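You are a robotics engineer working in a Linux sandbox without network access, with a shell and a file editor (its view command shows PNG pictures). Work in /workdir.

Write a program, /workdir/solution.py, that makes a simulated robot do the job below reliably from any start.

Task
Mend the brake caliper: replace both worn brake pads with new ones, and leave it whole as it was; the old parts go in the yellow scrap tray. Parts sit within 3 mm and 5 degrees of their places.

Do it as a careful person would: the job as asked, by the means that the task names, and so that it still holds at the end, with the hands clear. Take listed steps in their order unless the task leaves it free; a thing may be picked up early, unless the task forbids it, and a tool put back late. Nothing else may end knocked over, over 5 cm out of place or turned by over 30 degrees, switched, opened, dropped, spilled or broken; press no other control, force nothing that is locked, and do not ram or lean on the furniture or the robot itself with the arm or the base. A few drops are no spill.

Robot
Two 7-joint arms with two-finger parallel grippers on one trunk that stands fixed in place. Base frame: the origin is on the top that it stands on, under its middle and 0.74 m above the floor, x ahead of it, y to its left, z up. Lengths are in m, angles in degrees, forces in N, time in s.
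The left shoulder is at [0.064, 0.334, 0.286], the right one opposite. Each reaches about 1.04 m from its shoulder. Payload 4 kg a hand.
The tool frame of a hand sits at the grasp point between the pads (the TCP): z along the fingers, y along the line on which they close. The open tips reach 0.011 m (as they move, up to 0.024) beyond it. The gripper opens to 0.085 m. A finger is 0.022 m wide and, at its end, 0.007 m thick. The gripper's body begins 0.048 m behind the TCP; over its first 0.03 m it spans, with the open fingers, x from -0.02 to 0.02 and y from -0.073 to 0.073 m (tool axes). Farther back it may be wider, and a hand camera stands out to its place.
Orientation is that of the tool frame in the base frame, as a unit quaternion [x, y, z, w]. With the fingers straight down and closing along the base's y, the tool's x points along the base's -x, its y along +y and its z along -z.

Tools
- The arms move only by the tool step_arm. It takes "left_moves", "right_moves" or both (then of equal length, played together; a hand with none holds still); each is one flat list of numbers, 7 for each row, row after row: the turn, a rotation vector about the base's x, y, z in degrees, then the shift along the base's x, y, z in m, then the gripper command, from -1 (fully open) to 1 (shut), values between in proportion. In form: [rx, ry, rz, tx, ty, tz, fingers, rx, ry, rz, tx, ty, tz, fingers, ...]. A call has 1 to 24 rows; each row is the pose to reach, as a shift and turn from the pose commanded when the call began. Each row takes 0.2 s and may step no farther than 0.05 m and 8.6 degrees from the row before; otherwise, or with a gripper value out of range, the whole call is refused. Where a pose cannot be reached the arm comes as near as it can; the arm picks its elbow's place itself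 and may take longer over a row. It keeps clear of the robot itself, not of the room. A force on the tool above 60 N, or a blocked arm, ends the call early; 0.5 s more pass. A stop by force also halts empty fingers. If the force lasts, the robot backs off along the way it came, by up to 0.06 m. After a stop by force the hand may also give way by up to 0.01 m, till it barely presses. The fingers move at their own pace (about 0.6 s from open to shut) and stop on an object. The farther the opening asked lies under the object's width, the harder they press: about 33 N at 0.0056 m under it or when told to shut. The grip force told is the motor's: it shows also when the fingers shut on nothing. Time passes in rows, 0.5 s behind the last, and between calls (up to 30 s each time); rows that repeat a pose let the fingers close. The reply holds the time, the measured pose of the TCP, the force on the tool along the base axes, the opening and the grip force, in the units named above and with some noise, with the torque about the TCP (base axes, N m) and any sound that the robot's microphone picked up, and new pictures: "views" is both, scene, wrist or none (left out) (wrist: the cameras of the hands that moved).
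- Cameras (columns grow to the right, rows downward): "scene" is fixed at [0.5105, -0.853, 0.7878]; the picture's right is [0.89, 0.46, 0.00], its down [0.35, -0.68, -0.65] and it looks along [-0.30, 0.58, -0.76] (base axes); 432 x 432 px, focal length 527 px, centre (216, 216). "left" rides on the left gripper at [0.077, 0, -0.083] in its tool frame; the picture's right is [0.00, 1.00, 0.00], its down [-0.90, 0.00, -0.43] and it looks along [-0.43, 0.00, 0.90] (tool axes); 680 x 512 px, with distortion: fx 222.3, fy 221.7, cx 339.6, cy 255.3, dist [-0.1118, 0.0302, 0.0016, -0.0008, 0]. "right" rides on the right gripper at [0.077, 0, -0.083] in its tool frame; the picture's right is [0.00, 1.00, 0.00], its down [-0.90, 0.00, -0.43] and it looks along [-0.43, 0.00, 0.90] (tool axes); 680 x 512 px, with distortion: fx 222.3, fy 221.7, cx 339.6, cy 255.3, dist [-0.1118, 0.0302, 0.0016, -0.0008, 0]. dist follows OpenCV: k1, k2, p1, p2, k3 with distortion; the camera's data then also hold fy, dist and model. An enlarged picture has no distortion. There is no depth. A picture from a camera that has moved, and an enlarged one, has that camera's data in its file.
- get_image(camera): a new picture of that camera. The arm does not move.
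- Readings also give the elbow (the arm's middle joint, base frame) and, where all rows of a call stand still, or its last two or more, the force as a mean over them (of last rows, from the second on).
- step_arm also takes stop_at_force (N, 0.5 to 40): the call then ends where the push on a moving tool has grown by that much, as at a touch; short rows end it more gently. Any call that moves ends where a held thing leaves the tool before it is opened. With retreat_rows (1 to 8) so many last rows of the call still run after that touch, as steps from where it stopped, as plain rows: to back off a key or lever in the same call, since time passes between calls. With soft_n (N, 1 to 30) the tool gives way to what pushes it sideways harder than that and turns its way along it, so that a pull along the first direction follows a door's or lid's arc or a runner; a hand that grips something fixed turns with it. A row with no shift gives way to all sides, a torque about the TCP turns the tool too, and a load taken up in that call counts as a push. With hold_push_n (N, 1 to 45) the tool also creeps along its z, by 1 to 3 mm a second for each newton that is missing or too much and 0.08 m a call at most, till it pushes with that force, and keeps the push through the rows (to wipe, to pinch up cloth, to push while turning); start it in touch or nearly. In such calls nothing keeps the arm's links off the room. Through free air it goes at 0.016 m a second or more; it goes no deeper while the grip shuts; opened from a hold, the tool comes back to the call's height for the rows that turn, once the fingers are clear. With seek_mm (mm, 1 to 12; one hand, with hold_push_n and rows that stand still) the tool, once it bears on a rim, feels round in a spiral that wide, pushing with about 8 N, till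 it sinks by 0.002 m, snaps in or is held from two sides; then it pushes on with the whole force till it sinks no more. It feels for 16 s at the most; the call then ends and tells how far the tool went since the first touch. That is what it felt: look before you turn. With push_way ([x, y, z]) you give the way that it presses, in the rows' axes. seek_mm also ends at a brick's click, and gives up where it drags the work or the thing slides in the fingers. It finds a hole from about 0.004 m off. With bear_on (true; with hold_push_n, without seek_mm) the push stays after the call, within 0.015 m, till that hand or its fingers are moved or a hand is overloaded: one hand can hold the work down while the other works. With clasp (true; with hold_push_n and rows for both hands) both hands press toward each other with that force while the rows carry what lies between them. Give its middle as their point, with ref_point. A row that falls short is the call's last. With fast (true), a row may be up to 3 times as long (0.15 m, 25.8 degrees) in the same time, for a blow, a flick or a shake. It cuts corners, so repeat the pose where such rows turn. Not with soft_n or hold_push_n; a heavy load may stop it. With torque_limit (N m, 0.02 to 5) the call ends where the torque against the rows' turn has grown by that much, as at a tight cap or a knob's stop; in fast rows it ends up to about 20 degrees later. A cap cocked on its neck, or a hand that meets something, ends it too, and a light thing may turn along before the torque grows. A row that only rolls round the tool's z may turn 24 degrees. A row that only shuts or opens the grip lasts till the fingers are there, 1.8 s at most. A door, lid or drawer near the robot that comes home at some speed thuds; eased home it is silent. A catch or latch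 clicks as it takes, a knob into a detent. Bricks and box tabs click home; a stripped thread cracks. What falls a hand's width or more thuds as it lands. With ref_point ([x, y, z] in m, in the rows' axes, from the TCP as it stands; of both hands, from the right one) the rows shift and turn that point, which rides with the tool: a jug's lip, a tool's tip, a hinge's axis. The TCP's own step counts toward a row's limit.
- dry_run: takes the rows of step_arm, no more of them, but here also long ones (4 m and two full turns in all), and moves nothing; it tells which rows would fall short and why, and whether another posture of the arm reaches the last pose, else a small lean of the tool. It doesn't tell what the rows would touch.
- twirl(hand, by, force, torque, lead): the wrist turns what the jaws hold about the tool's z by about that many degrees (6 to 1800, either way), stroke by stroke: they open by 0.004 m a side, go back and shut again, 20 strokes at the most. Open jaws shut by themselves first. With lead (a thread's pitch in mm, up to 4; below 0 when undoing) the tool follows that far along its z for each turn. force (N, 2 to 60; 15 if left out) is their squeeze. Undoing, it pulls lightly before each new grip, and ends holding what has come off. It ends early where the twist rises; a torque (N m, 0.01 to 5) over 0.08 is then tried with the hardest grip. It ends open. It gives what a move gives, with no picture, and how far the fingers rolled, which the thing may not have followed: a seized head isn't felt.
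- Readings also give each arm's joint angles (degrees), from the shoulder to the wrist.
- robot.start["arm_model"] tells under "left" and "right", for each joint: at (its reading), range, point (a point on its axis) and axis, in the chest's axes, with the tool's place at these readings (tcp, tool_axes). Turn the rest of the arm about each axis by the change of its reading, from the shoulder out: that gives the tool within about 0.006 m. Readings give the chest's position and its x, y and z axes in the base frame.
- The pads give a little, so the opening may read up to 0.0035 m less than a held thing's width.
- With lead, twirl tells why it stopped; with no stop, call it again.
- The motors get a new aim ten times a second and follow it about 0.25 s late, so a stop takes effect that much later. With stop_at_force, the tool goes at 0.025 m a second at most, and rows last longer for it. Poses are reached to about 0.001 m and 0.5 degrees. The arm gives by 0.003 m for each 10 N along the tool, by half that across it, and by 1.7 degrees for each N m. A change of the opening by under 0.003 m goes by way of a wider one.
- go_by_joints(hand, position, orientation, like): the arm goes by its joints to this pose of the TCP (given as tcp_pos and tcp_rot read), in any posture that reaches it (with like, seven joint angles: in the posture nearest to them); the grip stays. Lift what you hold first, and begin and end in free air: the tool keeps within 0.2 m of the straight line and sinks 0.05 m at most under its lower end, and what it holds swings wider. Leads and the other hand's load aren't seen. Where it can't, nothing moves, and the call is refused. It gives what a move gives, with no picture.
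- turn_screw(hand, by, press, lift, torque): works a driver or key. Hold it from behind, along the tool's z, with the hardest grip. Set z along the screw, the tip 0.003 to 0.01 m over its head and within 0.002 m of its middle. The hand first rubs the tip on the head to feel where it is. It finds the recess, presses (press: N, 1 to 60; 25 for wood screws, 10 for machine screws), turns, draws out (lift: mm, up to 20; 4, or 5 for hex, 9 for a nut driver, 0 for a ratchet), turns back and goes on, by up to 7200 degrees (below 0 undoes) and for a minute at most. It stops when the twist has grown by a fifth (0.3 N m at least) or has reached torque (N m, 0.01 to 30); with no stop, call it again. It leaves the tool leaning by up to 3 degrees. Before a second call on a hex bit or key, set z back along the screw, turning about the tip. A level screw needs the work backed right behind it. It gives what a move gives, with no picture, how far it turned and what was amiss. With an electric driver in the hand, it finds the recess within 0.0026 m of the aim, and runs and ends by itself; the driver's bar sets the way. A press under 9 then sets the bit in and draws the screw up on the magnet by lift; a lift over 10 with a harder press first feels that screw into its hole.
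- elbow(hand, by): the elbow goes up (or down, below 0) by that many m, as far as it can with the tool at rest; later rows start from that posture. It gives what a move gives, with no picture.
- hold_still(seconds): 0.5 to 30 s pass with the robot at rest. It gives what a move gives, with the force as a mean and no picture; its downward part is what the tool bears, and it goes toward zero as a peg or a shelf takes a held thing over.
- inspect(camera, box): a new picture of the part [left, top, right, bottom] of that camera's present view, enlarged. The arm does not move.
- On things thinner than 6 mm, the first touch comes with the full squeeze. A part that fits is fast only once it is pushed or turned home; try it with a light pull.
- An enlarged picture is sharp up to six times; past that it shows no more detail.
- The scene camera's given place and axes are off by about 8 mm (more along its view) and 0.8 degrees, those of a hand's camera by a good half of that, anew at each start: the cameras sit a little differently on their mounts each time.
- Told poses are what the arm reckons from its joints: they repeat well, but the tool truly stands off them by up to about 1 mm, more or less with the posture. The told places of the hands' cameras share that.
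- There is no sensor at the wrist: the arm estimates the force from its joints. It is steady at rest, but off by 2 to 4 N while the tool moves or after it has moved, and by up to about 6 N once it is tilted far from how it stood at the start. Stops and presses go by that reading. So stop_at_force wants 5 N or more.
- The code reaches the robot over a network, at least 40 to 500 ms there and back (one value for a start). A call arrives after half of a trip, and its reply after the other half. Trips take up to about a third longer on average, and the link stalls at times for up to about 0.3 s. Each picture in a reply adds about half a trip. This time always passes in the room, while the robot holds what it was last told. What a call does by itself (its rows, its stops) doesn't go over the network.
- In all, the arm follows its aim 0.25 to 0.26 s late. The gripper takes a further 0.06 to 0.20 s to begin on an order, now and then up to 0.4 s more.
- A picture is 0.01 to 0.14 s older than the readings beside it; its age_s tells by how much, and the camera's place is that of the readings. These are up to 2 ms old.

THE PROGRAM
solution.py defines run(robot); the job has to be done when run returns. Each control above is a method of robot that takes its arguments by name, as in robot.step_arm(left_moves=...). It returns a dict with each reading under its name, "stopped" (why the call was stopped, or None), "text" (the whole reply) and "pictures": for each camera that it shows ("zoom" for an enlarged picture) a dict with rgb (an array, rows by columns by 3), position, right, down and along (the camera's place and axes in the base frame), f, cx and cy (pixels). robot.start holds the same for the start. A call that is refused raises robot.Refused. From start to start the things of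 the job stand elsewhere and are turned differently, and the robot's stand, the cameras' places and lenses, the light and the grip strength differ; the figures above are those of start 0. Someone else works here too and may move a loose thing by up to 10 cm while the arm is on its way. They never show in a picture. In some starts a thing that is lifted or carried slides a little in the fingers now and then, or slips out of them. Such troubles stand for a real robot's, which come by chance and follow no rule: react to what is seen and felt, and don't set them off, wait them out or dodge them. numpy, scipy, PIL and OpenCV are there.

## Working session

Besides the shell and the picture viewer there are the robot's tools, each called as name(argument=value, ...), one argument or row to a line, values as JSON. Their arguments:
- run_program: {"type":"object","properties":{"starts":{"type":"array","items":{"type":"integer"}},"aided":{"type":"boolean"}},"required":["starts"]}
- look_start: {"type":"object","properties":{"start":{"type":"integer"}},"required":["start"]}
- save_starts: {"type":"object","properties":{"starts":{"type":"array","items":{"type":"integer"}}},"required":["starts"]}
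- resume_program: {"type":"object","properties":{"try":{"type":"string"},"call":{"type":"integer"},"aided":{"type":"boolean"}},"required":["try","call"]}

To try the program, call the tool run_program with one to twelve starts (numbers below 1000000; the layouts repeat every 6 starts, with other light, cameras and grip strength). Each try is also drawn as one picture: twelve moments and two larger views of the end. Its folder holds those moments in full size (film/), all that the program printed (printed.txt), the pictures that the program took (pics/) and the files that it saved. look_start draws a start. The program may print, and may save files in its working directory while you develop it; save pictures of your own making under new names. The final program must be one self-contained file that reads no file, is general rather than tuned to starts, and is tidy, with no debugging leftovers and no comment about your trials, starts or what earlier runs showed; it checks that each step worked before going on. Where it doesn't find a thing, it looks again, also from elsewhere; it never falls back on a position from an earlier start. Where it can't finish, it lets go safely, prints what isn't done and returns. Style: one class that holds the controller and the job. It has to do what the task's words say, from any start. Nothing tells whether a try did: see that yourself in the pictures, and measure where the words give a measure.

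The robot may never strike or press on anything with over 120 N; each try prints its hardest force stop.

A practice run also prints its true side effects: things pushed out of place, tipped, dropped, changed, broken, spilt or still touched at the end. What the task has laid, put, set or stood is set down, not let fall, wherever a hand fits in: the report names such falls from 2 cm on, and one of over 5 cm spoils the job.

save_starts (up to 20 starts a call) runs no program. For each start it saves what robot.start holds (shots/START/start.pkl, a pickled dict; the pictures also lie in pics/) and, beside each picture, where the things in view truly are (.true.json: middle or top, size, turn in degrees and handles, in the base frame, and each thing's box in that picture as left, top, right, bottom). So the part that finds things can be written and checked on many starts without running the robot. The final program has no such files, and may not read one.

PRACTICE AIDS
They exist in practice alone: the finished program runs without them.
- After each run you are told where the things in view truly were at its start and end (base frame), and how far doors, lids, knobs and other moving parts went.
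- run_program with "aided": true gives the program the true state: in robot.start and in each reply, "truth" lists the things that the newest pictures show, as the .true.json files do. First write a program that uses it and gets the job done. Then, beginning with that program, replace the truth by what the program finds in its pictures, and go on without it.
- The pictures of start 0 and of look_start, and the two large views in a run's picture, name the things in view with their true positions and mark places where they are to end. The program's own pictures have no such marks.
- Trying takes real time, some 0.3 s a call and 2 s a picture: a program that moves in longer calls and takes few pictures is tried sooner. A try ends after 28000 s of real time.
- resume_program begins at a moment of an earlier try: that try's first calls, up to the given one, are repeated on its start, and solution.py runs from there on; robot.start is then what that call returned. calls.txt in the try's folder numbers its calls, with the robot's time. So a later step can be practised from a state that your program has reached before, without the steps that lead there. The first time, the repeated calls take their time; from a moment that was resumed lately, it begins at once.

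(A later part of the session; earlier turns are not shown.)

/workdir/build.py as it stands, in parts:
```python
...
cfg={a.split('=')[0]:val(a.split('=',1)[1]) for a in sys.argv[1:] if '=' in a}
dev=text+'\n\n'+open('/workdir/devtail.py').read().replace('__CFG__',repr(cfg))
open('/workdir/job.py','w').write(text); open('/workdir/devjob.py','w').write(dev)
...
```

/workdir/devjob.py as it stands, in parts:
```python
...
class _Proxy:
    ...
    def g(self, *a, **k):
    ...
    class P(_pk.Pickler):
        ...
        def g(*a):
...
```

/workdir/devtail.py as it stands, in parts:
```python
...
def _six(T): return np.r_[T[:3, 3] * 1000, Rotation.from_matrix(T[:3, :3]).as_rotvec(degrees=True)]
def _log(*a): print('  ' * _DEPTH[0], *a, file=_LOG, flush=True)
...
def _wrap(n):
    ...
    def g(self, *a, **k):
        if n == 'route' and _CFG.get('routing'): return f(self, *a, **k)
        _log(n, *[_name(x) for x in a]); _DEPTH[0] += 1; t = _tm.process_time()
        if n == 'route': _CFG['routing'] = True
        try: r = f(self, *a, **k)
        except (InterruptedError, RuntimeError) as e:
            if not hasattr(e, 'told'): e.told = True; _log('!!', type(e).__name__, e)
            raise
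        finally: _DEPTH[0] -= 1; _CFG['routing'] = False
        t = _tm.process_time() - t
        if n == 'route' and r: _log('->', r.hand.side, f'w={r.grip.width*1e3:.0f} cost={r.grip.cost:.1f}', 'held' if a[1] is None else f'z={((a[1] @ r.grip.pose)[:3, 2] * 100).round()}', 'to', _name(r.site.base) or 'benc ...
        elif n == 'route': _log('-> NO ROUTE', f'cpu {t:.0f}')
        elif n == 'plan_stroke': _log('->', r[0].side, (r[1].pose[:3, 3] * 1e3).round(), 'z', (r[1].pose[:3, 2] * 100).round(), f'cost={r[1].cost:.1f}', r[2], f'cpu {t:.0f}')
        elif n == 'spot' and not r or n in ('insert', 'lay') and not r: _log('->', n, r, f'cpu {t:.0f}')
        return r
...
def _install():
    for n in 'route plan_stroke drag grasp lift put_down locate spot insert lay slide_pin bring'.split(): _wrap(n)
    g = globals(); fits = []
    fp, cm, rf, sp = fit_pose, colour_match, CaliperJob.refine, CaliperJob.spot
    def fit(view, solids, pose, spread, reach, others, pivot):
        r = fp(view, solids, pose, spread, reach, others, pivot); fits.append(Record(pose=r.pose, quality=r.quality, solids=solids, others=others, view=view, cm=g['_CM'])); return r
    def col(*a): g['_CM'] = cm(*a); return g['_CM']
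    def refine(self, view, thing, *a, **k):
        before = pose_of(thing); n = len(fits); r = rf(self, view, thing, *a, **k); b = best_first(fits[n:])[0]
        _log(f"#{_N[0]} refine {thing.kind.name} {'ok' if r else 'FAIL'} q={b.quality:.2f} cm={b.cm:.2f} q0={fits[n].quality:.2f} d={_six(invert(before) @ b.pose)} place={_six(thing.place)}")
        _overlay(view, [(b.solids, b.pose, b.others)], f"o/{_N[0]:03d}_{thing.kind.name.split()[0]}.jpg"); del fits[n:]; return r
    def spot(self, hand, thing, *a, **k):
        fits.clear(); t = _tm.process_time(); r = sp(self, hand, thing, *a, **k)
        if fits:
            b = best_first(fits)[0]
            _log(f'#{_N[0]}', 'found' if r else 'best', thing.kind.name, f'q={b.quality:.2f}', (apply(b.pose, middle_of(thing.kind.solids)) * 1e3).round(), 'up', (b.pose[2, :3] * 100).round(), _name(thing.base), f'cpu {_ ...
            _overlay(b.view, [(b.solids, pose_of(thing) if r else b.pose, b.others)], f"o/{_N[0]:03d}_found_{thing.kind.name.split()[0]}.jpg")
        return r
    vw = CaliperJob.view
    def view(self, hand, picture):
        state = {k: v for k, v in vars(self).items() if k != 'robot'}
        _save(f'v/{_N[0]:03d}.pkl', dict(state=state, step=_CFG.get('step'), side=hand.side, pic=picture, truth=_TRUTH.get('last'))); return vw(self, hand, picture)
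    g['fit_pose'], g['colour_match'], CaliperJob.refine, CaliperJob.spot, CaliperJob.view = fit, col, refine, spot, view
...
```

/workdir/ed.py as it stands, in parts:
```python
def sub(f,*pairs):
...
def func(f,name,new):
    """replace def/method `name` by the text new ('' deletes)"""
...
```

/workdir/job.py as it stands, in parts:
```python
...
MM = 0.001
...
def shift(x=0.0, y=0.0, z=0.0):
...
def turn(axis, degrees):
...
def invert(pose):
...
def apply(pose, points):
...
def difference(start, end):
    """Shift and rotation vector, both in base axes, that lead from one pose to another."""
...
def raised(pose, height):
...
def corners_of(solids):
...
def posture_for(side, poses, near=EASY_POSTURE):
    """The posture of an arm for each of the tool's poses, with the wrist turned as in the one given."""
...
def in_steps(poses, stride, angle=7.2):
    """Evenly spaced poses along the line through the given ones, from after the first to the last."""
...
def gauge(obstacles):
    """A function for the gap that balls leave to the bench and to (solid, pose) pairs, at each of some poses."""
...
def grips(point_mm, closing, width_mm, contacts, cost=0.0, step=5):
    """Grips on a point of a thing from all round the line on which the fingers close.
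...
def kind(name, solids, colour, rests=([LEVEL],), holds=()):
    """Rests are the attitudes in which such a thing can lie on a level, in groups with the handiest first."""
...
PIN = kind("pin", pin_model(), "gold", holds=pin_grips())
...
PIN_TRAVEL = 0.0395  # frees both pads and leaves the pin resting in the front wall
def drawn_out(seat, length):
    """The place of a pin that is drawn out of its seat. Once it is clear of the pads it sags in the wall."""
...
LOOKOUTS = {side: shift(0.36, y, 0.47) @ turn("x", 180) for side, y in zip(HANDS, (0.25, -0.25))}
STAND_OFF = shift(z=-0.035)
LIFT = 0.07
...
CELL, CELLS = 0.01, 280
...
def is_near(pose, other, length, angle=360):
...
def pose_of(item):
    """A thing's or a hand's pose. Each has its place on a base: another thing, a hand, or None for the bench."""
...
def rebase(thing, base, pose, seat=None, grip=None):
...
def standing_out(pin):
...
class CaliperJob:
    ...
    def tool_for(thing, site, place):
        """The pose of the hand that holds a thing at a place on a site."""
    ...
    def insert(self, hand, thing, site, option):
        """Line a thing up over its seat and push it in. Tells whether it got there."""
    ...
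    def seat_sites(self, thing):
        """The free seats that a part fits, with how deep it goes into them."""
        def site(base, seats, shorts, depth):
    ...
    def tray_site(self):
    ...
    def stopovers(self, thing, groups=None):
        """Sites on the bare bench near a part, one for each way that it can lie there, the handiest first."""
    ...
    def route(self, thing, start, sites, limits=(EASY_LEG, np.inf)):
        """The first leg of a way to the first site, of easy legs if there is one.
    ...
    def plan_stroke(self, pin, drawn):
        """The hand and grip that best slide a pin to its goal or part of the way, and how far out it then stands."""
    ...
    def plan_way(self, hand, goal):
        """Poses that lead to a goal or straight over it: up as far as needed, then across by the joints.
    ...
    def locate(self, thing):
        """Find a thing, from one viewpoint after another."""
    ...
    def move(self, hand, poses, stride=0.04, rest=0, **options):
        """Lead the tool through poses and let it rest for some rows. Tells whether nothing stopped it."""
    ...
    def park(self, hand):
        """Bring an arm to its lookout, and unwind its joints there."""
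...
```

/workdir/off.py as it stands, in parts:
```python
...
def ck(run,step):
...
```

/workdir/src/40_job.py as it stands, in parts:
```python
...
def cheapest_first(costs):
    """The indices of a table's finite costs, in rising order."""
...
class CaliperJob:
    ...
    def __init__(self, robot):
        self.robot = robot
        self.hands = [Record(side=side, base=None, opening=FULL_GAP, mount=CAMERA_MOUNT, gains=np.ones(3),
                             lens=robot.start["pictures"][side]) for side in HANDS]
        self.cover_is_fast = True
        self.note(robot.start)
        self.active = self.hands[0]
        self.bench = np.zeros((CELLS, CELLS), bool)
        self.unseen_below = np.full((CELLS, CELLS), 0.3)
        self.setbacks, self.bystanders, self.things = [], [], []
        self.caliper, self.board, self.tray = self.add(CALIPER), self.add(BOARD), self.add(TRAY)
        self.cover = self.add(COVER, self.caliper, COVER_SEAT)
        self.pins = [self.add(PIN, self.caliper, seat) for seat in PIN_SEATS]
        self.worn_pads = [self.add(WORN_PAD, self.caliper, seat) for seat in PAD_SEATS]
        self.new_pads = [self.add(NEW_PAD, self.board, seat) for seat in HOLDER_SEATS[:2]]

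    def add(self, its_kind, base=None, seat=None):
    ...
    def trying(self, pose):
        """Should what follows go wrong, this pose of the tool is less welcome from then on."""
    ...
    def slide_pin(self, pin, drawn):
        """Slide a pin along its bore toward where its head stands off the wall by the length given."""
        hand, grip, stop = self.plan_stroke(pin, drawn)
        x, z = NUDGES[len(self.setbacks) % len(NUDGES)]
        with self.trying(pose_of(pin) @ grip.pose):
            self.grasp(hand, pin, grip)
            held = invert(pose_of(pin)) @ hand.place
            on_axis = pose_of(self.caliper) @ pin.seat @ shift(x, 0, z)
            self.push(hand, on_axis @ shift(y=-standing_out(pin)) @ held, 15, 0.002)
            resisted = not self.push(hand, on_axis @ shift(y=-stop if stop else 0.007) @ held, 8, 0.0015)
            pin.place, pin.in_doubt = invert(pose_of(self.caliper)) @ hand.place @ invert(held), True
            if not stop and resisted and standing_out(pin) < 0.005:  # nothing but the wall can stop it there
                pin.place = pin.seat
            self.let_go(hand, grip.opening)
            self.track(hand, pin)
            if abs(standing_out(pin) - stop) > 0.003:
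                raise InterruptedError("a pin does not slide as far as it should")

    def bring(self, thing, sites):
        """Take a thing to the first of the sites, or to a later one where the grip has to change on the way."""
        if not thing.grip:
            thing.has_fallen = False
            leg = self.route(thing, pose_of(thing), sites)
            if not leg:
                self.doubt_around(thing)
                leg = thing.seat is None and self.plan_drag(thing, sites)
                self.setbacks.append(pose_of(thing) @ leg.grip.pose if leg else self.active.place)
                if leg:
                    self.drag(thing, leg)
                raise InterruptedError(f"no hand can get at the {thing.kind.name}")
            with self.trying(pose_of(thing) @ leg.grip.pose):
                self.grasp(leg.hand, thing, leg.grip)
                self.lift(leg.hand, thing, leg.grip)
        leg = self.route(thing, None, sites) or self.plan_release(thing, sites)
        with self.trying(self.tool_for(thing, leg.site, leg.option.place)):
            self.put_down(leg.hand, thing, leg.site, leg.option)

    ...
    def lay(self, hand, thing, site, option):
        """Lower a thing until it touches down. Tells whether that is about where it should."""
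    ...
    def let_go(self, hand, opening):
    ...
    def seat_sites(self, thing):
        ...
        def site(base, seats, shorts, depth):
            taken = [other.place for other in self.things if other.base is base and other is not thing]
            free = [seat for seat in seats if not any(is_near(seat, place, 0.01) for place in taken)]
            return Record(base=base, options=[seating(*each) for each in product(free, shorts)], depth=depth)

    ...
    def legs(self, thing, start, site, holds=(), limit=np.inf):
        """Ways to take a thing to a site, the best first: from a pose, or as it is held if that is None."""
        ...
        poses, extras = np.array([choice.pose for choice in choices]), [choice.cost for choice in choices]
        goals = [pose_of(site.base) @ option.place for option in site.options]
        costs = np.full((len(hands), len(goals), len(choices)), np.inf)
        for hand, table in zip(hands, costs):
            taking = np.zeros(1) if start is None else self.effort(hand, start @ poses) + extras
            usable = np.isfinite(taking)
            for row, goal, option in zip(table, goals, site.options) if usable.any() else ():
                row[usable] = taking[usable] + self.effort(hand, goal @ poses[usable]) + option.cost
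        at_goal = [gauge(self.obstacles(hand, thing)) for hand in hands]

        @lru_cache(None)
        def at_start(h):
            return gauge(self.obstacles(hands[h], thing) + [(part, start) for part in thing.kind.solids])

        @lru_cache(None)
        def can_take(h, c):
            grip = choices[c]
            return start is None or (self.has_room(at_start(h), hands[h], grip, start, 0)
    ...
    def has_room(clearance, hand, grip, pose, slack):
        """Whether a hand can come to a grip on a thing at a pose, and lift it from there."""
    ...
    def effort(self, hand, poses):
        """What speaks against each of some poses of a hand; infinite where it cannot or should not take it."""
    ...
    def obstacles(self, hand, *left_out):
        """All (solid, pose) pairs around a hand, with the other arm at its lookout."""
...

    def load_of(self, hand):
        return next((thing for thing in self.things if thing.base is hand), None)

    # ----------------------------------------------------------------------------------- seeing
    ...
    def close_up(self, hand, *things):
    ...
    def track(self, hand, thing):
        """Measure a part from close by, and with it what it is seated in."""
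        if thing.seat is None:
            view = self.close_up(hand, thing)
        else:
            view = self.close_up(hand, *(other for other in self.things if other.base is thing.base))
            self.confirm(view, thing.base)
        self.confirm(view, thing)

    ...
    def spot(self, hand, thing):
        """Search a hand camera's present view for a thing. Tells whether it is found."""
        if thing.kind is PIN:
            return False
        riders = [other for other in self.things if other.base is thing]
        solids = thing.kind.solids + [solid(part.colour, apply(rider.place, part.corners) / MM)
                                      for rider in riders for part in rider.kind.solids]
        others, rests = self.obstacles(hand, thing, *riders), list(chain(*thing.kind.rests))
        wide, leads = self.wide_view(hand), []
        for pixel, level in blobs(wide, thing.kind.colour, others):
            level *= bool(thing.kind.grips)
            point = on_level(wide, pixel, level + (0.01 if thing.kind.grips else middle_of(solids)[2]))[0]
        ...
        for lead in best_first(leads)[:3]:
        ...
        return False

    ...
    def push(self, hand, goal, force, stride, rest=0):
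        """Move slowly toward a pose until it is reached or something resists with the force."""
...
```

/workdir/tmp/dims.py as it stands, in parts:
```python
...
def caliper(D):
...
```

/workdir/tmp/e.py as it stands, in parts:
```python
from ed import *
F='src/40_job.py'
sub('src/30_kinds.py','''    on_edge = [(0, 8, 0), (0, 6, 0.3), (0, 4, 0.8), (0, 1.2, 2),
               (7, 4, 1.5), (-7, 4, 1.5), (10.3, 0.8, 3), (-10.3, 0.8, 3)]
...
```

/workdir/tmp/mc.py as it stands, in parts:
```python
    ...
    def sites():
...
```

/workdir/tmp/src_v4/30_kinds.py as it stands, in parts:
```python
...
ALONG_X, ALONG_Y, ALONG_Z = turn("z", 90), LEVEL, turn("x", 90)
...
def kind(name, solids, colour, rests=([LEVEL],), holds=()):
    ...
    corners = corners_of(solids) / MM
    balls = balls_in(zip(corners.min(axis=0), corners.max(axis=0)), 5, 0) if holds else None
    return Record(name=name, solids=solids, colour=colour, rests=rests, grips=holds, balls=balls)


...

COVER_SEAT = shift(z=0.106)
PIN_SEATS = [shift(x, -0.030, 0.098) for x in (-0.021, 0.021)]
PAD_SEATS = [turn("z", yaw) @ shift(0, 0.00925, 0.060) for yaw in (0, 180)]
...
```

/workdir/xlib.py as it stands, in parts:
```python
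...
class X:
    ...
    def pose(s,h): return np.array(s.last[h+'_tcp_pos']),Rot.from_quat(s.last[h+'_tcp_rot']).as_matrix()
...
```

```bash
cd /workdir && cat > tmp/lay.py <<'E'
import os; os.environ['OMP_NUM_THREADS']=os.environ['OPENBLAS_NUM_THREADS']='1'
import sys; sys.path.insert(0,'/workdir')
from off import *
import pickle, multiprocessing as mp
RUNS={0:'036_start78',1:'036_start79',2:'036_start86',3:'036_start75',4:'036_start76',5:'036_start83'}
FRAME={0:90,1:-90,2:-90,3:180,4:90,5:-90}
steps_=(np.arange(CELLS)-CELLS//2)*CELL
cells=np.stack([*np.meshgrid(steps_,steps_,indexing='ij'),np.zeros((CELLS,CELLS))],-1)
def foot(t,m): return (np.abs(apply(invert(t.place),cells))<corners_of(t.kind.solids).max(0)+m).all(-1)
def setup(lay,seed):
    rng=np.random.default_rng(seed*100+lay); flip=lay==6; L=3 if flip else lay
    j=ck(RUNS[L],1); j.setbacks=[]
    F=(j.caliper,j.board,j.tray)
    for t in F: j.bench|=foot(t,.01)
    for t,da in zip(F,(30,15,35)):
        t.place=shift(*(t.place[:2,3]+rng.uniform(-.015,.015,2)))@turn('z',FRAME[L]+rng.uniform(-da,da))
    for t in F: j.bench&=~foot(t,.005)
    if flip:
        j.bench=np.roll(j.bench[:,::-1],1,1); j.unseen_below=np.roll(j.unseen_below[:,::-1],1,1)
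        def m(P): return shift(P[0,3],-P[1,3])@turn('z',180-np.degrees(np.arctan2(P[1,0],P[0,0])))
        for t in F: t.place=m(t.place)
        j.bystanders=[(s,m(P)) for s,P in j.bystanders]
    return j
def goto(j,h,goal,out,tag):
    if h is not j.active:
        goto(j,j.active,LOOKOUTS[j.active.side],out,tag+'park'); j.active=h
    if not is_near(h.place,goal,.012,6) and not j.plan_way(h,goal):
        if not j.plan_way(h,LOOKOUTS[h.side]): out['noway'].append(tag+'-out')
        h.place=LOOKOUTS[h.side]; h.posture=posture_for(h.side,h.place)
        if not j.plan_way(h,goal): out['noway'].append(tag)
    at(h,goal)
def at(h,P): h.place=P; h.posture=posture_for(h.side,P)
def carry(j,t,sites,out,tag):
    for k in range(5):
        S=sites(); start=pose_of(t); leg=j.route(t,start,S)
        if not leg: return False
        h=leg.hand; h.opening=h.gap=leg.grip.opening
        goto(j,h,start@leg.grip.pose@STAND_OFF,out,tag+'take'); at(h,start@leg.grip.pose); h.opening,h.gap=0,leg.grip.width
        rebase(t,h,start,grip=leg.grip); at(h,raised(h.place,LIFT))
        leg=j.route(t,None,S) or leg
        goal=j.tool_for(t,leg.site,leg.option.place); goto(j,h,raised(goal,LIFT),out,tag+'carry'); at(h,goal@STAND_OFF); h.opening=h.gap=leg.grip.opening
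        out['legs'].append((tag,h.side[0],round(leg.grip.cost,1)))
        rebase(t,leg.site.base,pose_of(leg.site.base)@leg.option.rest,leg.option.rest if leg.site.depth else None)
        if leg.site is S[0]: return True
def pins(j,drawn,out,tag):
    for pin in j.pins:
        for k in range(12):
            if abs(standing_out(pin)-drawn)<.0015: break
            try: h,g,stop=j.plan_stroke(pin,drawn)
            except InterruptedError: out['pin']=standing_out(pin); return False
            h.opening=h.gap=g.opening
            goto(j,h,pose_of(pin)@g.pose@STAND_OFF,out,tag)
            pin.place=drawn_out(pin.seat,stop); at(h,pose_of(pin)@g.pose@STAND_OFF); out['legs'].append((tag,h.side[0],round(stop*1e3)))
        else: out['pin']=standing_out(pin); return False
    return True
def one(a):
    j=setup(*a); t0=time.process_time(); out=dict(key=a,cal=six(j.caliper.place)[[0,1,5]].round(),tray=six(j.tray.place)[[0,1,5]].round(),legs=[],noway=[],fail=None)
    todo=[('off',lambda:carry(j,j.cover,lambda:j.stopovers(j.cover),out,'off')),('draw',lambda:pins(j,PIN_TRAVEL,out,'draw'))]
    todo+=[('worn',lambda p=p:carry(j,p,lambda:[j.tray_site()]+j.stopovers(p),out,'worn')) for p in j.worn_pads]
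    todo+=[('new',lambda p=p:carry(j,p,lambda:j.seat_sites(p)+j.stopovers(p),out,'new')) for p in j.new_pads]
    todo+=[('push',lambda:pins(j,0,out,'push')),('on',lambda:carry(j,j.cover,lambda:j.seat_sites(j.cover)+j.stopovers(j.cover),out,'on'))]
    for n,f in todo:
        if not f(): out['fail']=n; break
    out['cpu']=time.process_time()-t0
    return out
def mc(name,keys):
    with mp.Pool(2) as p: R=p.map(one,keys,1)
    pickle.dump(R,open(f'/workdir/tmp/lay_{name}.pkl','wb'))
    print('n',len(R),'legs',np.bincount([len(r['legs']) for r in R]),'cpu',np.mean([r['cpu'] for r in R]).round())
    for r in R:
        if r['fail'] or r['noway']: print(r['key'],r['cal'],r['fail'],round(r.get('pin',0)*1e3),r['noway'],r['legs'][-4:])
E
time python3 - <<'E'
import sys; sys.path.insert(0,'/workdir/tmp')
from lay import *
mc('a',[(l,s) for l in range(7) for s in range(10)])
E
```

```text
n 70 legs [ 0  1  0  0  1  0  1  2  1  0 47  1  7  4  3  2] cpu 7.0
(1, 8) [ 189.  257. -105.] draw 36 [] [('off', 'l', 0.4), ('draw', 'l', 16), ('draw', 'l', 30), ('draw', 'l', 36)]
(2, 1) [193. 284. -71.] draw 36 [] [('draw', 'l', 33), ('draw', 'l', 35), ('draw', 'l', 35), ('draw', 'l', 36)]
(2, 4) [ 196.  292. -105.] push 39 [] [('worn', 'l', 0.8), ('worn', 'l', 0.3), ('new', 'l', 0.3), ('new', 'l', 0.3)]
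(2, 6) [196. 293. -71.] draw 32 [] [('draw', 'l', 19), ('draw', 'l', 23), ('draw', 'l', 30), ('draw', 'l', 32)]
(2, 7) [192. 272. -85.] draw 34 [] [('draw', 'l', 19), ('draw', 'l', 27), ('draw', 'l', 30), ('draw', 'r', 34)]
(2, 9) [194. 294. -72.] draw 0 [] [('off', 'l', 0.4)]
(5, 6) [186. 262. -84.] draw 35 [] [('draw', 'l', 14), ('draw', 'l', 19), ('draw', 'l', 27), ('draw', 'l', 35)]
real	3m58.891s
user	7m45.990s
sys	0m4.180s
```

```bash
cd /workdir && cp -r src tmp/src_v5 && python3 - <<'E'
from ed import sub,func
f='src/40_job.py'
func(f,'plan_stroke','''
    def plan_stroke(self, pin, start, drawn):
        """The hand and grip that best slide a pin from a place toward its goal, and how far out it then stands."""
        base, now = pose_of(self.caliper), standing_out(Record(seat=pin.seat, place=start))
        stops = np.linspace(drawn, now, 6)[:-1]
        ways = base @ [[start] + [pin.seat @ shift(y=-out) for out in np.linspace(now, stop, 3)] for stop in stops]
        tools = ways[:, :, None] @ np.array([grip.pose for grip in PIN.grips])
        costs = np.array([self.effort(hand, tools).max(axis=1) for hand in self.hands])
        costs += np.add.outer([0, 3, 3.5, 4.5, 6], [grip.cost for grip in PIN.grips])
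        gauges = [gauge(self.obstacles(hand, pin)) for hand in self.hands]
        for h, s, g in cheapest_first(costs):
            if all(self.has_room(gauges[h], self.hands[h], PIN.grips[g], pose, -0.001) for pose in ways[s]):
                return self.hands[h], PIN.grips[g], stops[s]
        return None
''')
sub(f,'''        hand, grip, stop = self.plan_stroke(pin, drawn)
''','''        stroke = self.plan_stroke(pin, pin.place, drawn)
        if not stroke:
            pin.in_doubt = True
            raise InterruptedError("no hand has room to slide a pin")
        hand, grip, stop = stroke
''')
sub('devtail.py',"elif n == 'plan_stroke':","elif n == 'plan_stroke' and not r: _log('-> NO STROKE', f'cpu {t:.0f}')\n        elif n == 'plan_stroke':")
sub('tmp/lay.py','''            try: h,g,stop=j.plan_stroke(pin,drawn)
            except InterruptedError:''','''            try: h,g,stop=j.plan_stroke(pin,pin.place,drawn)
            except TypeError:''')
E
python3 build.py limit=1500 && time python3 - <<'E'
import sys; sys.path.insert(0,'/workdir/tmp')
from lay import *
def reach(j):
    R=[]
    for pin in j.pins:
        for other in j.pins: other.place=drawn_out(other.seat,PIN_TRAVEL)
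        R.append(''.join(str((j.plan_stroke(pin,drawn_out(pin.seat,o*MM),(o+(20 if o<10 else -20))*MM) or [Record(side='-')])[0].side[0]) for o in (0,20,30,36,39.5,42,44,46,48,50)))
    return R
def f(a):
    j=ck(RUNS[a],1) if isinstance(a,int) else setup(*a)
    return a,six(j.caliper.place)[[0,1,5]].round(),reach(j)
with mp.Pool(2) as p:
    for r in p.map(f,[1,2,5,(1,8),(2,1),(2,4),(2,6),(2,7),(2,9),(5,6)],1): print(*r)
E
```

```text
1 [201. 263. -98.] ['llllllrr--', 'llllllllll']
2 [203. 281. -66.] ['llllllllll', 'llllllllll']
5 [197. 252. -98.] ['lllllllr--', 'llllllllll']
(1, 8) [ 189.  257. -105.] ['llllrr----', 'llllllllll']
(2, 1) [193. 284. -71.] ['lll-------', 'llllllllll']
(2, 4) [ 196.  292. -105.] ['llll------', 'llllr-----']
(2, 6) [196. 293. -71.] ['llr-------', 'llllllllll']
(2, 7) [192. 272. -85.] ['llr-------', 'llllllllll']
(2, 9) [194. 294. -72.] ['ll--------', 'llllllllll']
(5, 6) [186. 262. -84.] ['lll-------', 'llllllllll']
real	2m38.664s
user	4m47.168s
sys	0m2.770s
```

```bash
cd /workdir && python3 - <<'E'
from ed import sub,func
f='src/40_job.py'
sub(f,'''        stroke = self.plan_stroke(pin, pin.place, drawn)
        if not stroke:
            pin.in_doubt = True
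            raise InterruptedError("no hand has room to slide a pin")
''','''        stroke = self.plan_stroke(pin, pin.place, drawn)
        has_way_back = not drawn or self.plan_stroke(pin, drawn_out(pin.seat, drawn + 0.002), 0.0)
        if not (stroke and has_way_back) and self.make_room():
            return
        if not stroke:
            pin.in_doubt = True
            raise InterruptedError("no hand has room to slide a pin")
''',
'''    def bring(self, thing, sites):
''','''    def make_room(self):
        """Slide the caliper back a little, away from what is in the way of its pins. Tells whether it could be."""
        caliper, start = self.caliper, self.caliper.place
        options = [Record(place=place, rest=place, cost=4 * abs(aside))
                   for aside in (0, 0.5, -0.5) for place in [start @ shift(aside * self.leeway, self.leeway)]]
        leg = next(self.legs(caliper, start, Record(base=None, options=options, depth=0), CALIPER_GRIPS), None)
        if self.leeway < 0.01 or not leg:
            return False
        with self.trying(start @ leg.grip.pose):
            self.grasp(leg.hand, caliper, leg.grip)
            tool = leg.hand.place
            self.push(leg.hand, leg.option.rest @ invert(start) @ tool, 25, 0.002)
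            offset = difference(tool, leg.hand.place)[0][:2]
            self.leeway -= np.linalg.norm(offset)
            caliper.place, caliper.in_doubt = shift(*offset) @ caliper.place, True
            self.let_go(leg.hand, leg.grip.opening)
        return True

    def bring(self, thing, sites):
''',
'''        self.cover_is_fast = True
''','''        self.cover_is_fast = True
        self.leeway = 0.03  # how far the caliper may yet be slid out of its place
''',
'''        at_goal = [gauge(self.obstacles(hand, thing)) for hand in hands]
''','''        at_goal = [gauge(self.obstacles(hand, thing, *self.riders_of(thing))) for hand in hands]
''',
'''    def load_of(self, hand):
        return next((thing for thing in self.things if thing.base is hand), None)
''','''    def riders_of(self, base):
        return [thing for thing in self.things if thing.base is base]

    def load_of(self, hand):
        return next(iter(self.riders_of(hand)), None)
''',
'''self.close_up(hand, *(other for other in self.things if other.base is thing.base))''','''self.close_up(hand, *self.riders_of(thing.base))''',
'''        riders = [other for other in self.things if other.base is thing]
''','''        riders = self.riders_of(thing)
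''',
'''[other.place for other in self.things if other.base is base and other is not thing]''','''[other.place for other in self.riders_of(base) if other is not thing]''',
'''standing_out(Record(seat=pin.seat, place=start))''','''max(pin.seat[1, 3] - start[1, 3], 0.0)''')
sub('src/30_kinds.py',''' 5, 0) if holds else None''',''' 5, 0)''',
'''
COVER_SEAT =''','''CALIPER_GRIPS = grips((0, 0, 100), ALONG_Y, 60, [(0, 7, 0), (0, 4, 0.5), (0, 1, 1)])

COVER_SEAT =''')
sub('devtail.py',"slide_pin bring'","slide_pin make_room bring'")
func('tmp/lay.py','pins','''
def room(j,out):
    def grasp(h,t,g):
        h.opening=h.gap=g.opening; goto(j,h,pose_of(t)@g.pose@STAND_OFF,out,'room'); at(h,pose_of(t)@g.pose); out['legs'].append(('room',h.side[0],g.cost,(h.place[:3,2]*100).round().tolist()))
    j.grasp=grasp; j.push=lambda h,goal,*a:at(h,goal); j.let_go=lambda h,o:at(h,h.place@STAND_OFF)
    return j.make_room()
def pins(j,drawn,out,tag):
    for pin in j.pins:
        for k in range(12):
            if abs(standing_out(pin)-drawn)<.0015: break
            s=j.plan_stroke(pin,pin.place,drawn)
            if not (s and (not drawn or j.plan_stroke(pin,drawn_out(pin.seat,drawn+.002),0.))) and room(j,out): continue
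            if not s: out['pin']=standing_out(pin); return False
            h,g,stop=s; h.opening=h.gap=g.opening
            goto(j,h,pose_of(pin)@g.pose@STAND_OFF,out,tag)
            pin.place=drawn_out(pin.seat,stop); at(h,pose_of(pin)@g.pose@STAND_OFF); out['legs'].append((tag,h.side[0],round(stop*1e3)))
        else: out['pin']=standing_out(pin); return False
    return True
''')
sub('tmp/lay.py',"j.setbacks=[]","j.setbacks=[]; j.leeway=.03",
"    for r in R:\n","    print('room',[(r['key'],*[l[1:] for l in r['legs'] if l[0]=='room']) for r in R if any(l[0]=='room' for l in r['legs'])])\n    for r in R:\n")
E
python3 build.py limit=1500 && time python3 - <<'E'
import sys; sys.path.insert(0,'/workdir/tmp')
from lay import *
mc('b',[(l,s) for l in (1,2,5) for s in range(16)])
E
```

```text
n 48 legs [ 0  0  0  0  0  0  0  0  0  0 12  3 20  8  5] cpu 14.0
room [((1, 8), ('l', 0.5, [15.0, 55.0, -82.0])), ((1, 13), ('l', 0.5, [21.0, 61.0, -77.0])), ((1, 15), ('l', 0.5, [8.0, 57.0, -82.0])), ((2, 1), ('l', 0.0, [-14.0, 40.0, -91.0])), ((2, 4), ('l', 0.5, [-17.0, -62.0, -77.0])), ((2, 5), ('l', 0.0, [-14.0, 40.0, -91.0])), ((2, 6), ('l', 0.0, [-14.0, 40.0, -91.0])), ((2, 7), ('l', 0.0, [-4.0, 42.0, -91.0])), ((2, 9), ('l', 0.0, [-13.0, 40.0, -91.0])), ((2, 12), ('l', 0.5, [-28.0, -58.0, -77.0])), ((5, 6), ('l', 0.0, [-4.0, 42.0, -91.0])), ((5, 8), ('l', 0.0, [14.0, 40.0, -91.0])), ((5, 10), ('l', 0.5, [13.0, 56.0, -82.0]))]
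real	5m32.632s
user	10m45.427s
sys	0m5.904s
```

```bash
cd /workdir && cat > hook_lay.py <<'E'
def hook(job):
    """starts 2000..2999: the caliper is first slid and turned to another (for layouts B: tight) place"""
    import re
    m = re.search(r'start(\d+)', _os.getcwd())
    if not m or not 2000 <= int(m[1]) < 3000: return
    n = int(m[1]); rng = np.random.default_rng(n); frame = {0: 90, 4: 90, 3: 180}.get(n % 6, -90)
    real = job.map_bench
    def map_bench():
        real(); c = job.caliper; c.in_doubt = True; job.locate(c)
        xy = np.array([rng.uniform(.186, .196), rng.uniform(.26, .295)]) if frame == -90 else c.place[:2, 3] + rng.uniform(-.02, .02, 2)
        goal = shift(*xy, c.place[2, 3]) @ turn('z', frame + (rng.uniform(-22, 22) if frame == -90 else rng.choice([-1, 1]) * rng.uniform(18, 32)))
        leg = next(job.legs(c, c.place, Record(base=None, depth=0, options=[Record(place=goal, rest=goal, cost=0)]), CALIPER_GRIPS), None)
        _log('** NEW LAYOUT', _six(goal), bool(leg))
        if leg:
            job.grasp(leg.hand, c, leg.grip); tool = leg.hand.place
            level = shift(*c.place[:2, 3], goal[2, 3]) @ turn('z', np.degrees(np.arctan2(*c.place[1::-1, 0])))
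            way = [p @ invert(level) @ tool for p in in_steps([level, goal], .004, 3)]
            for p in way[2::3] + way[-1:]: job.move(leg.hand, [p], 0.001, stop_at_force=30)
            c.place = leg.hand.place @ invert(tool) @ c.place
            job.let_go(leg.hand, leg.grip.opening); job.locate(c)
        job.park(job.active); job.bench[:] = False; job.unseen_below[:] = 0.3; job.bystanders = []; real()
    job.map_bench = map_bench
E
python3 build.py limit=1500 hook=/workdir/hook_lay.py
```

```text
(no output)
```

run_program(
  starts=[2000,2001,2002,2003,2004,2005,2006,2009],
  aided=true,
)

```text
start 2000: the program ran to its end; ended at 7 s after 2 calls; force stops 0; side effects: none; picture: runs/037_start2000/film.png
truly, at the start (base frame, m): brake caliper middle [0.207, 0.28, 0.056], turned -66.0 degrees; new brake pad middle [0.12, 0.556, 0.039], turned -90.0 degrees; new brake pad middle [0.21, 0.555, 0.039], turned -90.0 degrees; pad pin middle [0.188, 0.295, 0.098], turned -66.0 degrees; pad pin middle [0.205, 0.257, 0.098], turned -66.0 degrees; dust cover middle [0.207, 0.28, 0.116], turned -66.0 degrees; yellow scrap tray top [0.185, 0.01, 0.004], turned -110.0 degrees; brake caliper leaflet middle [0.472, 0.195, 0.133], turned -103.0 degrees; yellow scrap tray middle [0.185, 0.01, 0.02], turned -110.0 degrees; brake pad board middle [0.173, 0.556, 0.016], turned -90.0 degrees
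truly, at the end (base frame, m): brake caliper middle [0.207, 0.28, 0.056], turned -66.0 degrees; new brake pad middle [0.12, 0.556, 0.039], turned -90.0 degrees; new brake pad middle [0.21, 0.555, 0.039], turned -90.0 degrees; pad pin middle [0.188, 0.295, 0.098], turned -66.0 degrees; pad pin middle [0.205, 0.257, 0.098], turned -66.0 degrees; dust cover middle [0.207, 0.28, 0.116], turned -66.0 degrees; yellow scrap tray top [0.185, 0.01, 0.004], turned -110.0 degrees; brake caliper leaflet middle [0.472, 0.195, 0.133], turned -103.0 degrees; yellow scrap tray middle [0.185, 0.01, 0.02], turned -110.0 degrees
Stopped: Can't get local object 'hook.<locals>.map_bench'. Not done: find the caliper, the new pads and the scrap tray; take the cover off; draw the pins; lay the worn pads in the scrap tray; set the new pads in; push the pins home; put the cover back on; check the scrap tray.

start 2001: the program ran to its end; ended at 6 s after 2 calls; force stops 0; side effects: none; picture: runs/037_start2001/film.png
truly, at the start (base frame, m): brake caliper middle [0.32, 0.211, 0.056], turned 169.0 degrees; new brake pad middle [0.559, 0.261, 0.039], turned -171.0 degrees; new brake pad middle [0.572, 0.172, 0.039], turned -171.0 degrees; pad pin middle [0.344, 0.218, 0.098], turned 169.0 degrees; pad pin middle [0.302, 0.226, 0.098], turned 169.0 degrees; dust cover middle [0.32, 0.211, 0.116], turned 169.0 degrees; yellow scrap tray top [0.064, 0.166, 0.004], turned 178.0 degrees; brake caliper leaflet middle [0.319, -0.088, 0.133], turned 174.0 degrees; brake pad board middle [0.567, 0.209, 0.016], turned -171.0 degrees; yellow scrap tray middle [0.064, 0.166, 0.02], turned 178.0 degrees
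truly, at the end (base frame, m): brake caliper middle [0.32, 0.211, 0.056], turned 169.0 degrees; new brake pad middle [0.559, 0.261, 0.039], turned -171.0 degrees; new brake pad middle [0.572, 0.172, 0.039], turned -171.0 degrees; pad pin middle [0.344, 0.218, 0.098], turned 169.0 degrees; pad pin middle [0.302, 0.226, 0.098], turned 169.0 degrees; dust cover middle [0.32, 0.211, 0.116], turned 169.0 degrees; yellow scrap tray top [0.064, 0.166, 0.004], turned 178.0 degrees; brake caliper leaflet middle [0.319, -0.088, 0.133], turned 174.0 degrees; brake pad board middle [0.567, 0.209, 0.016], turned -171.0 degrees; yellow scrap tray middle [0.064, 0.166, 0.02], turned 178.0 degrees
Stopped: Can't get local object 'hook.<locals>.map_bench'. Not done: find the caliper, the new pads and the scrap tray; take the cover off; draw the pins; lay the worn pads in the scrap tray; set the new pads in; push the pins home; put the cover back on; check the scrap tray.

start 2002: the program ran to its end; ended at 6 s after 2 calls; force stops 0; side effects: none; picture: runs/037_start2002/film.png
truly, at the start (base frame, m): brake caliper middle [0.208, -0.311, 0.056], turned 83.0 degrees; new brake pad middle [0.26, -0.584, 0.039], turned 87.0 degrees; new brake pad middle [0.17, -0.579, 0.039], turned 87.0 degrees; pad pin middle [0.216, -0.333, 0.098], turned 83.0 degrees; pad pin middle [0.221, -0.292, 0.098], turned 83.0 degrees; dust cover middle [0.208, -0.311, 0.116], turned 83.0 degrees; yellow scrap tray top [0.206, -0.013, 0.004], turned 84.0 degrees; brake pad board middle [0.207, -0.581, 0.016], turned 87.0 degrees
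truly, at the end (base frame, m): brake caliper middle [0.208, -0.311, 0.056], turned 83.0 degrees; new brake pad middle [0.26, -0.584, 0.039], turned 87.0 degrees; new brake pad middle [0.17, -0.579, 0.039], turned 87.0 degrees; pad pin middle [0.216, -0.333, 0.098], turned 83.0 degrees; pad pin middle [0.221, -0.292, 0.098], turned 83.0 degrees; dust cover middle [0.208, -0.311, 0.116], turned 83.0 degrees; yellow scrap tray top [0.206, -0.013, 0.004], turned 84.0 degrees; brake pad board middle [0.207, -0.581, 0.016], turned 87.0 degrees
Stopped: Can't get local object 'hook.<locals>.map_bench'. Not done: find the caliper, the new pads and the scrap tray; take the cover off; draw the pins; lay the worn pads in the scrap tray; set the new pads in; push the pins home; put the cover back on; check the scrap tray.

start 2003: the program ran to its end; ended at 6 s after 2 calls; force stops 0; side effects: none; picture: runs/037_start2003/film.png
truly, at the start (base frame, m): brake caliper middle [0.204, 0.25, 0.056], turned -98.0 degrees; new brake pad middle [0.111, 0.536, 0.039], turned -86.0 degrees; new brake pad middle [0.201, 0.542, 0.039], turned -86.0 degrees; pad pin middle [0.196, 0.273, 0.098], turned -98.0 degrees; pad pin middle [0.19, 0.231, 0.098], turned -98.0 degrees; dust cover middle [0.204, 0.25, 0.116], turned -98.0 degrees; yellow scrap tray top [0.195, -0.015, 0.004], turned -88.0 degrees; brake caliper leaflet middle [0.462, 0.219, 0.133], turned -87.0 degrees; washing basket middle [0.393, 0.884, 0.043], turned -90.0 degrees; teal t-shirt middle [0.515, 0.892, 0.038], its own corners (two of the hem, then the upper outer ends) [[0.387, 0.941, 0.006], [0.457, 0.784, 0.006], [0.534, 0.811, 0.018], [0.478, 0.945, 0.005]], the middle of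 its top edge [0.558, 0.81, 0.008], 13% lying open; yellow scrap tray middle [0.195, -0.015, 0.02], turned -88.0 degrees; teal t-shirt middle [0.263, 0.882, 0.04], its own corners (two of the hem, then the upper outer ends) [[0.328, 0.902, 0.006], [0.316, 0.912, 0.006], [0.348, 0.877, 0.005], [0.299, 0.997, 0.044]], the middle of its top edge [0.215, 0.914, 0.08], 12% lying open; brake pad board middle [0.164, 0.539, 0.016], turned -86.0 degrees
truly, at the end (base frame, m): brake caliper middle [0.204, 0.25, 0.056], turned -98.0 degrees; new brake pad middle [0.111, 0.536, 0.039], turned -86.0 degrees; new brake pad middle [0.201, 0.542, 0.039], turned -86.0 degrees; pad pin middle [0.196, 0.273, 0.098], turned -98.0 degrees; pad pin middle [0.19, 0.231, 0.098], turned -98.0 degrees; dust cover middle [0.204, 0.25, 0.116], turned -98.0 degrees; yellow scrap tray top [0.195, -0.015, 0.004], turned -88.0 degrees; brake caliper leaflet middle [0.462, 0.219, 0.133], turned -87.0 degrees; yellow scrap tray middle [0.195, -0.015, 0.02], turned -88.0 degrees
Stopped: Can't get local object 'hook.<locals>.map_bench'. Not done: find the caliper, the new pads and the scrap tray; take the cover off; draw the pins; lay the worn pads in the scrap tray; set the new pads in; push the pins home; put the cover back on; check the scrap tray.

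start 2004: the program ran to its end; ended at 7 s after 2 calls; force stops 0; side effects: none; picture: runs/037_start2004/film.png
truly, at the start (base frame, m): brake caliper middle [0.228, -0.302, 0.056], turned 95.0 degrees; new brake pad middle [0.249, -0.607, 0.039], turned 80.0 degrees; new brake pad middle [0.16, -0.592, 0.039], turned 80.0 degrees; pad pin middle [0.241, -0.322, 0.098], turned 95.0 degrees; pad pin middle [0.237, -0.28, 0.098], turned 95.0 degrees; dust cover middle [0.228, -0.302, 0.116], turned 95.0 degrees; yellow scrap tray top [0.233, -0.022, 0.004], turned 57.0 degrees; brake pad board middle [0.197, -0.598, 0.016], turned 80.0 degrees; yellow scrap tray middle [0.233, -0.022, 0.02], turned 57.0 degrees
truly, at the end (base frame, m): brake caliper middle [0.228, -0.302, 0.056], turned 95.0 degrees; new brake pad middle [0.249, -0.607, 0.039], turned 80.0 degrees; new brake pad middle [0.16, -0.592, 0.039], turned 80.0 degrees; pad pin middle [0.241, -0.322, 0.098], turned 95.0 degrees; pad pin middle [0.237, -0.28, 0.098], turned 95.0 degrees; dust cover middle [0.228, -0.302, 0.116], turned 95.0 degrees; yellow scrap tray top [0.233, -0.022, 0.004], turned 57.0 degrees; brake pad board middle [0.197, -0.598, 0.016], turned 80.0 degrees
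Stopped: Can't get local object 'hook.<locals>.map_bench'. Not done: find the caliper, the new pads and the scrap tray; take the cover off; draw the pins; lay the worn pads in the scrap tray; set the new pads in; push the pins home; put the cover back on; check the scrap tray.

start 2005: the program ran to its end; ended at 7 s after 2 calls; force stops 0; side effects: none; picture: runs/037_start2005/film.png
truly, at the start (base frame, m): brake caliper middle [0.201, 0.264, 0.056], turned -98.0 degrees; new brake pad middle [0.114, 0.557, 0.039], turned -103.0 degrees; new brake pad middle [0.201, 0.537, 0.039], turned -103.0 degrees; pad pin middle [0.193, 0.286, 0.098], turned -98.0 degrees; pad pin middle [0.187, 0.245, 0.098], turned -98.0 degrees; dust cover middle [0.201, 0.264, 0.116], turned -98.0 degrees; yellow scrap tray top [0.232, 0.002, 0.004], turned -119.0 degrees; brake caliper leaflet middle [0.483, 0.207, 0.133], turned -89.0 degrees; yellow scrap tray middle [0.232, 0.002, 0.02], turned -119.0 degrees; brake pad board middle [0.165, 0.545, 0.016], turned -103.0 degrees
truly, at the end (base frame, m): brake caliper middle [0.201, 0.264, 0.056], turned -98.0 degrees; new brake pad middle [0.114, 0.557, 0.039], turned -103.0 degrees; new brake pad middle [0.201, 0.537, 0.039], turned -103.0 degrees; pad pin middle [0.193, 0.286, 0.098], turned -98.0 degrees; pad pin middle [0.187, 0.245, 0.098], turned -98.0 degrees; dust cover middle [0.201, 0.264, 0.116], turned -98.0 degrees; yellow scrap tray top [0.232, 0.002, 0.004], turned -119.0 degrees; brake caliper leaflet middle [0.483, 0.207, 0.133], turned -89.0 degrees; yellow scrap tray middle [0.232, 0.002, 0.02], turned -119.0 degrees
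Stopped: Can't get local object 'hook.<locals>.map_bench'. Not done: find the caliper, the new pads and the scrap tray; take the cover off; draw the pins; lay the worn pads in the scrap tray; set the new pads in; push the pins home; put the cover back on; check the scrap tray.

start 2006: the program ran to its end; ended at 7 s after 2 calls; force stops 0; side effects: none; picture: runs/037_start2006/film.png
truly, at the start (base frame, m): brake caliper middle [0.207, 0.28, 0.056], turned -66.0 degrees; new brake pad middle [0.12, 0.556, 0.039], turned -90.0 degrees; new brake pad middle [0.21, 0.555, 0.039], turned -90.0 degrees; pad pin middle [0.188, 0.295, 0.098], turned -66.0 degrees; pad pin middle [0.205, 0.257, 0.098], turned -66.0 degrees; dust cover middle [0.207, 0.28, 0.116], turned -66.0 degrees; yellow scrap tray top [0.185, 0.01, 0.004], turned -110.0 degrees; brake caliper leaflet middle [0.472, 0.195, 0.133], turned -103.0 degrees; yellow scrap tray middle [0.185, 0.01, 0.02], turned -110.0 degrees; brake pad board middle [0.173, 0.556, 0.016], turned -90.0 degrees
truly, at the end (base frame, m): brake caliper middle [0.207, 0.28, 0.056], turned -66.0 degrees; new brake pad middle [0.12, 0.556, 0.039], turned -90.0 degrees; new brake pad middle [0.21, 0.555, 0.039], turned -90.0 degrees; pad pin middle [0.188, 0.295, 0.098], turned -66.0 degrees; pad pin middle [0.205, 0.257, 0.098], turned -66.0 degrees; dust cover middle [0.207, 0.28, 0.116], turned -66.0 degrees; yellow scrap tray top [0.185, 0.01, 0.004], turned -110.0 degrees; brake caliper leaflet middle [0.472, 0.195, 0.133], turned -103.0 degrees; yellow scrap tray middle [0.185, 0.01, 0.02], turned -110.0 degrees
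Stopped: Can't get local object 'hook.<locals>.map_bench'. Not done: find the caliper, the new pads and the scrap tray; take the cover off; draw the pins; lay the worn pads in the scrap tray; set the new pads in; push the pins home; put the cover back on; check the scrap tray.

start 2009: the program ran to its end; ended at 6 s after 2 calls; force stops 0; side effects: none; picture: runs/037_start2009/film.png
truly, at the start (base frame, m): brake caliper middle [0.204, 0.25, 0.056], turned -98.0 degrees; new brake pad middle [0.111, 0.536, 0.039], turned -86.0 degrees; new brake pad middle [0.201, 0.542, 0.039], turned -86.0 degrees; pad pin middle [0.196, 0.273, 0.098], turned -98.0 degrees; pad pin middle [0.19, 0.231, 0.098], turned -98.0 degrees; dust cover middle [0.204, 0.25, 0.116], turned -98.0 degrees; yellow scrap tray top [0.195, -0.015, 0.004], turned -88.0 degrees; brake caliper leaflet middle [0.462, 0.219, 0.133], turned -87.0 degrees; yellow scrap tray middle [0.195, -0.015, 0.02], turned -88.0 degrees; teal t-shirt middle [0.515, 0.892, 0.038], its own corners (two of the hem, then the upper outer ends) [[0.387, 0.941, 0.006], [0.457, 0.784, 0.006], [0.534, 0.811, 0.018], [0.478, 0.945, 0.005]], the middle of its top edge [0.558, 0.81, 0.008], 13% lying open; washing basket middle [0.393, 0.884, 0.043], turned -90.0 degrees; brake pad board middle [0.164, 0.539, 0.016], turned -86.0 degrees; teal t-shirt middle [0.263, 0.882, 0.04], its own corners (two of the hem, then the upper outer ends) [[0.328, 0.902, 0.006], [0.316, 0.912, 0.006], [0.348, 0.877, 0.005], [0.299, 0.997, 0.044]], the middle of its top edge [0.215, 0.914, 0.08], 12% lying open
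truly, at the end (base frame, m): brake caliper middle [0.204, 0.25, 0.056], turned -98.0 degrees; new brake pad middle [0.111, 0.536, 0.039], turned -86.0 degrees; new brake pad middle [0.201, 0.542, 0.039], turned -86.0 degrees; pad pin middle [0.196, 0.273, 0.098], turned -98.0 degrees; pad pin middle [0.19, 0.231, 0.098], turned -98.0 degrees; dust cover middle [0.204, 0.25, 0.116], turned -98.0 degrees; yellow scrap tray top [0.195, -0.015, 0.004], turned -88.0 degrees; brake caliper leaflet middle [0.462, 0.219, 0.133], turned -87.0 degrees; yellow scrap tray middle [0.195, -0.015, 0.02], turned -88.0 degrees
Stopped: Can't get local object 'hook.<locals>.map_bench'. Not done: find the caliper, the new pads and the scrap tray; take the cover off; draw the pins; lay the worn pads in the scrap tray; set the new pads in; push the pins home; put the cover back on; check the scrap tray.
```

```bash
cd /workdir && sed -i 's/    job.map_bench = map_bench/    CaliperJob.map_bench = lambda self: map_bench()/' hook_lay.py
```

```text
(no output)
```

run_program(
  starts=[2000,2005],
  aided=true,
)

```text
start 2000: the program ran to its end; ended at 626 s after 280 calls; force stops 0; side effects: none; picture: runs/038_start2000/film.png
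truly, at the start (base frame, m): brake caliper middle [0.207, 0.28, 0.056], turned -66.0 degrees; new brake pad middle [0.12, 0.556, 0.039], turned -90.0 degrees; new brake pad middle [0.21, 0.555, 0.039], turned -90.0 degrees; pad pin middle [0.188, 0.295, 0.098], turned -66.0 degrees; pad pin middle [0.205, 0.257, 0.098], turned -66.0 degrees; dust cover middle [0.207, 0.28, 0.116], turned -66.0 degrees; yellow scrap tray top [0.185, 0.01, 0.004], turned -110.0 degrees; brake caliper leaflet middle [0.472, 0.195, 0.133], turned -103.0 degrees; yellow scrap tray middle [0.185, 0.01, 0.02], turned -110.0 degrees; brake pad board middle [0.173, 0.556, 0.016], turned -90.0 degrees
truly, at the end (base frame, m): brake caliper middle [0.19, 0.278, 0.056], turned -104.0 degrees; new brake pad middle [0.12, 0.556, 0.039], turned -90.0 degrees; new brake pad middle [0.21, 0.555, 0.039], turned -90.0 degrees; pad pin middle [0.153, 0.308, 0.097], turned -105.0 degrees; pad pin middle [0.174, 0.259, 0.098], turned -103.0 degrees; dust cover middle [0.301, 0.218, 0.01], turned -150.0 degrees; worn brake pad middle [0.198, 0.276, 0.09], turned -104.0 degrees; worn brake pad middle [0.181, 0.279, 0.09], turned 77.0 degrees; yellow scrap tray top [0.185, 0.01, 0.004], turned -110.0 degrees; brake caliper leaflet middle [0.472, 0.195, 0.133], turned -103.0 degrees
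Stopped: no hand has room to slide a pin. Not done: draw the pins; lay the worn pads in the scrap tray; set the new pads in; push the pins home; put the cover back on; check the scrap tray.

start 2005: the program ran to its end; ended at 520 s after 297 calls; force stops 0; side effects: none; picture: runs/038_start2005/film.png
truly, at the start (base frame, m): brake caliper middle [0.201, 0.264, 0.056], turned -98.0 degrees; new brake pad middle [0.114, 0.557, 0.039], turned -103.0 degrees; new brake pad middle [0.201, 0.537, 0.039], turned -103.0 degrees; pad pin middle [0.193, 0.286, 0.098], turned -98.0 degrees; pad pin middle [0.187, 0.245, 0.098], turned -98.0 degrees; dust cover middle [0.201, 0.264, 0.116], turned -98.0 degrees; yellow scrap tray top [0.232, 0.002, 0.004], turned -119.0 degrees; brake caliper leaflet middle [0.483, 0.207, 0.133], turned -89.0 degrees; yellow scrap tray middle [0.232, 0.002, 0.02], turned -119.0 degrees; brake pad board middle [0.165, 0.545, 0.016], turned -103.0 degrees
truly, at the end (base frame, m): brake caliper middle [0.201, 0.264, 0.056], turned -98.0 degrees; new brake pad middle [0.207, 0.263, 0.09], turned -98.0 degrees; new brake pad middle [0.194, 0.264, 0.09], turned 82.0 degrees; pad pin middle [0.193, 0.286, 0.098], turned -98.0 degrees; pad pin middle [0.187, 0.244, 0.098], turned -98.0 degrees; dust cover middle [0.201, 0.264, 0.116], turned -98.0 degrees; worn brake pad middle [0.198, 0.023, 0.007], turned 120.0 degrees; worn brake pad middle [0.268, -0.016, 0.007], turned -59.0 degrees; yellow scrap tray top [0.232, 0.002, 0.004], turned -119.0 degrees; brake caliper leaflet middle [0.483, 0.207, 0.133], turned -89.0 degrees
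```

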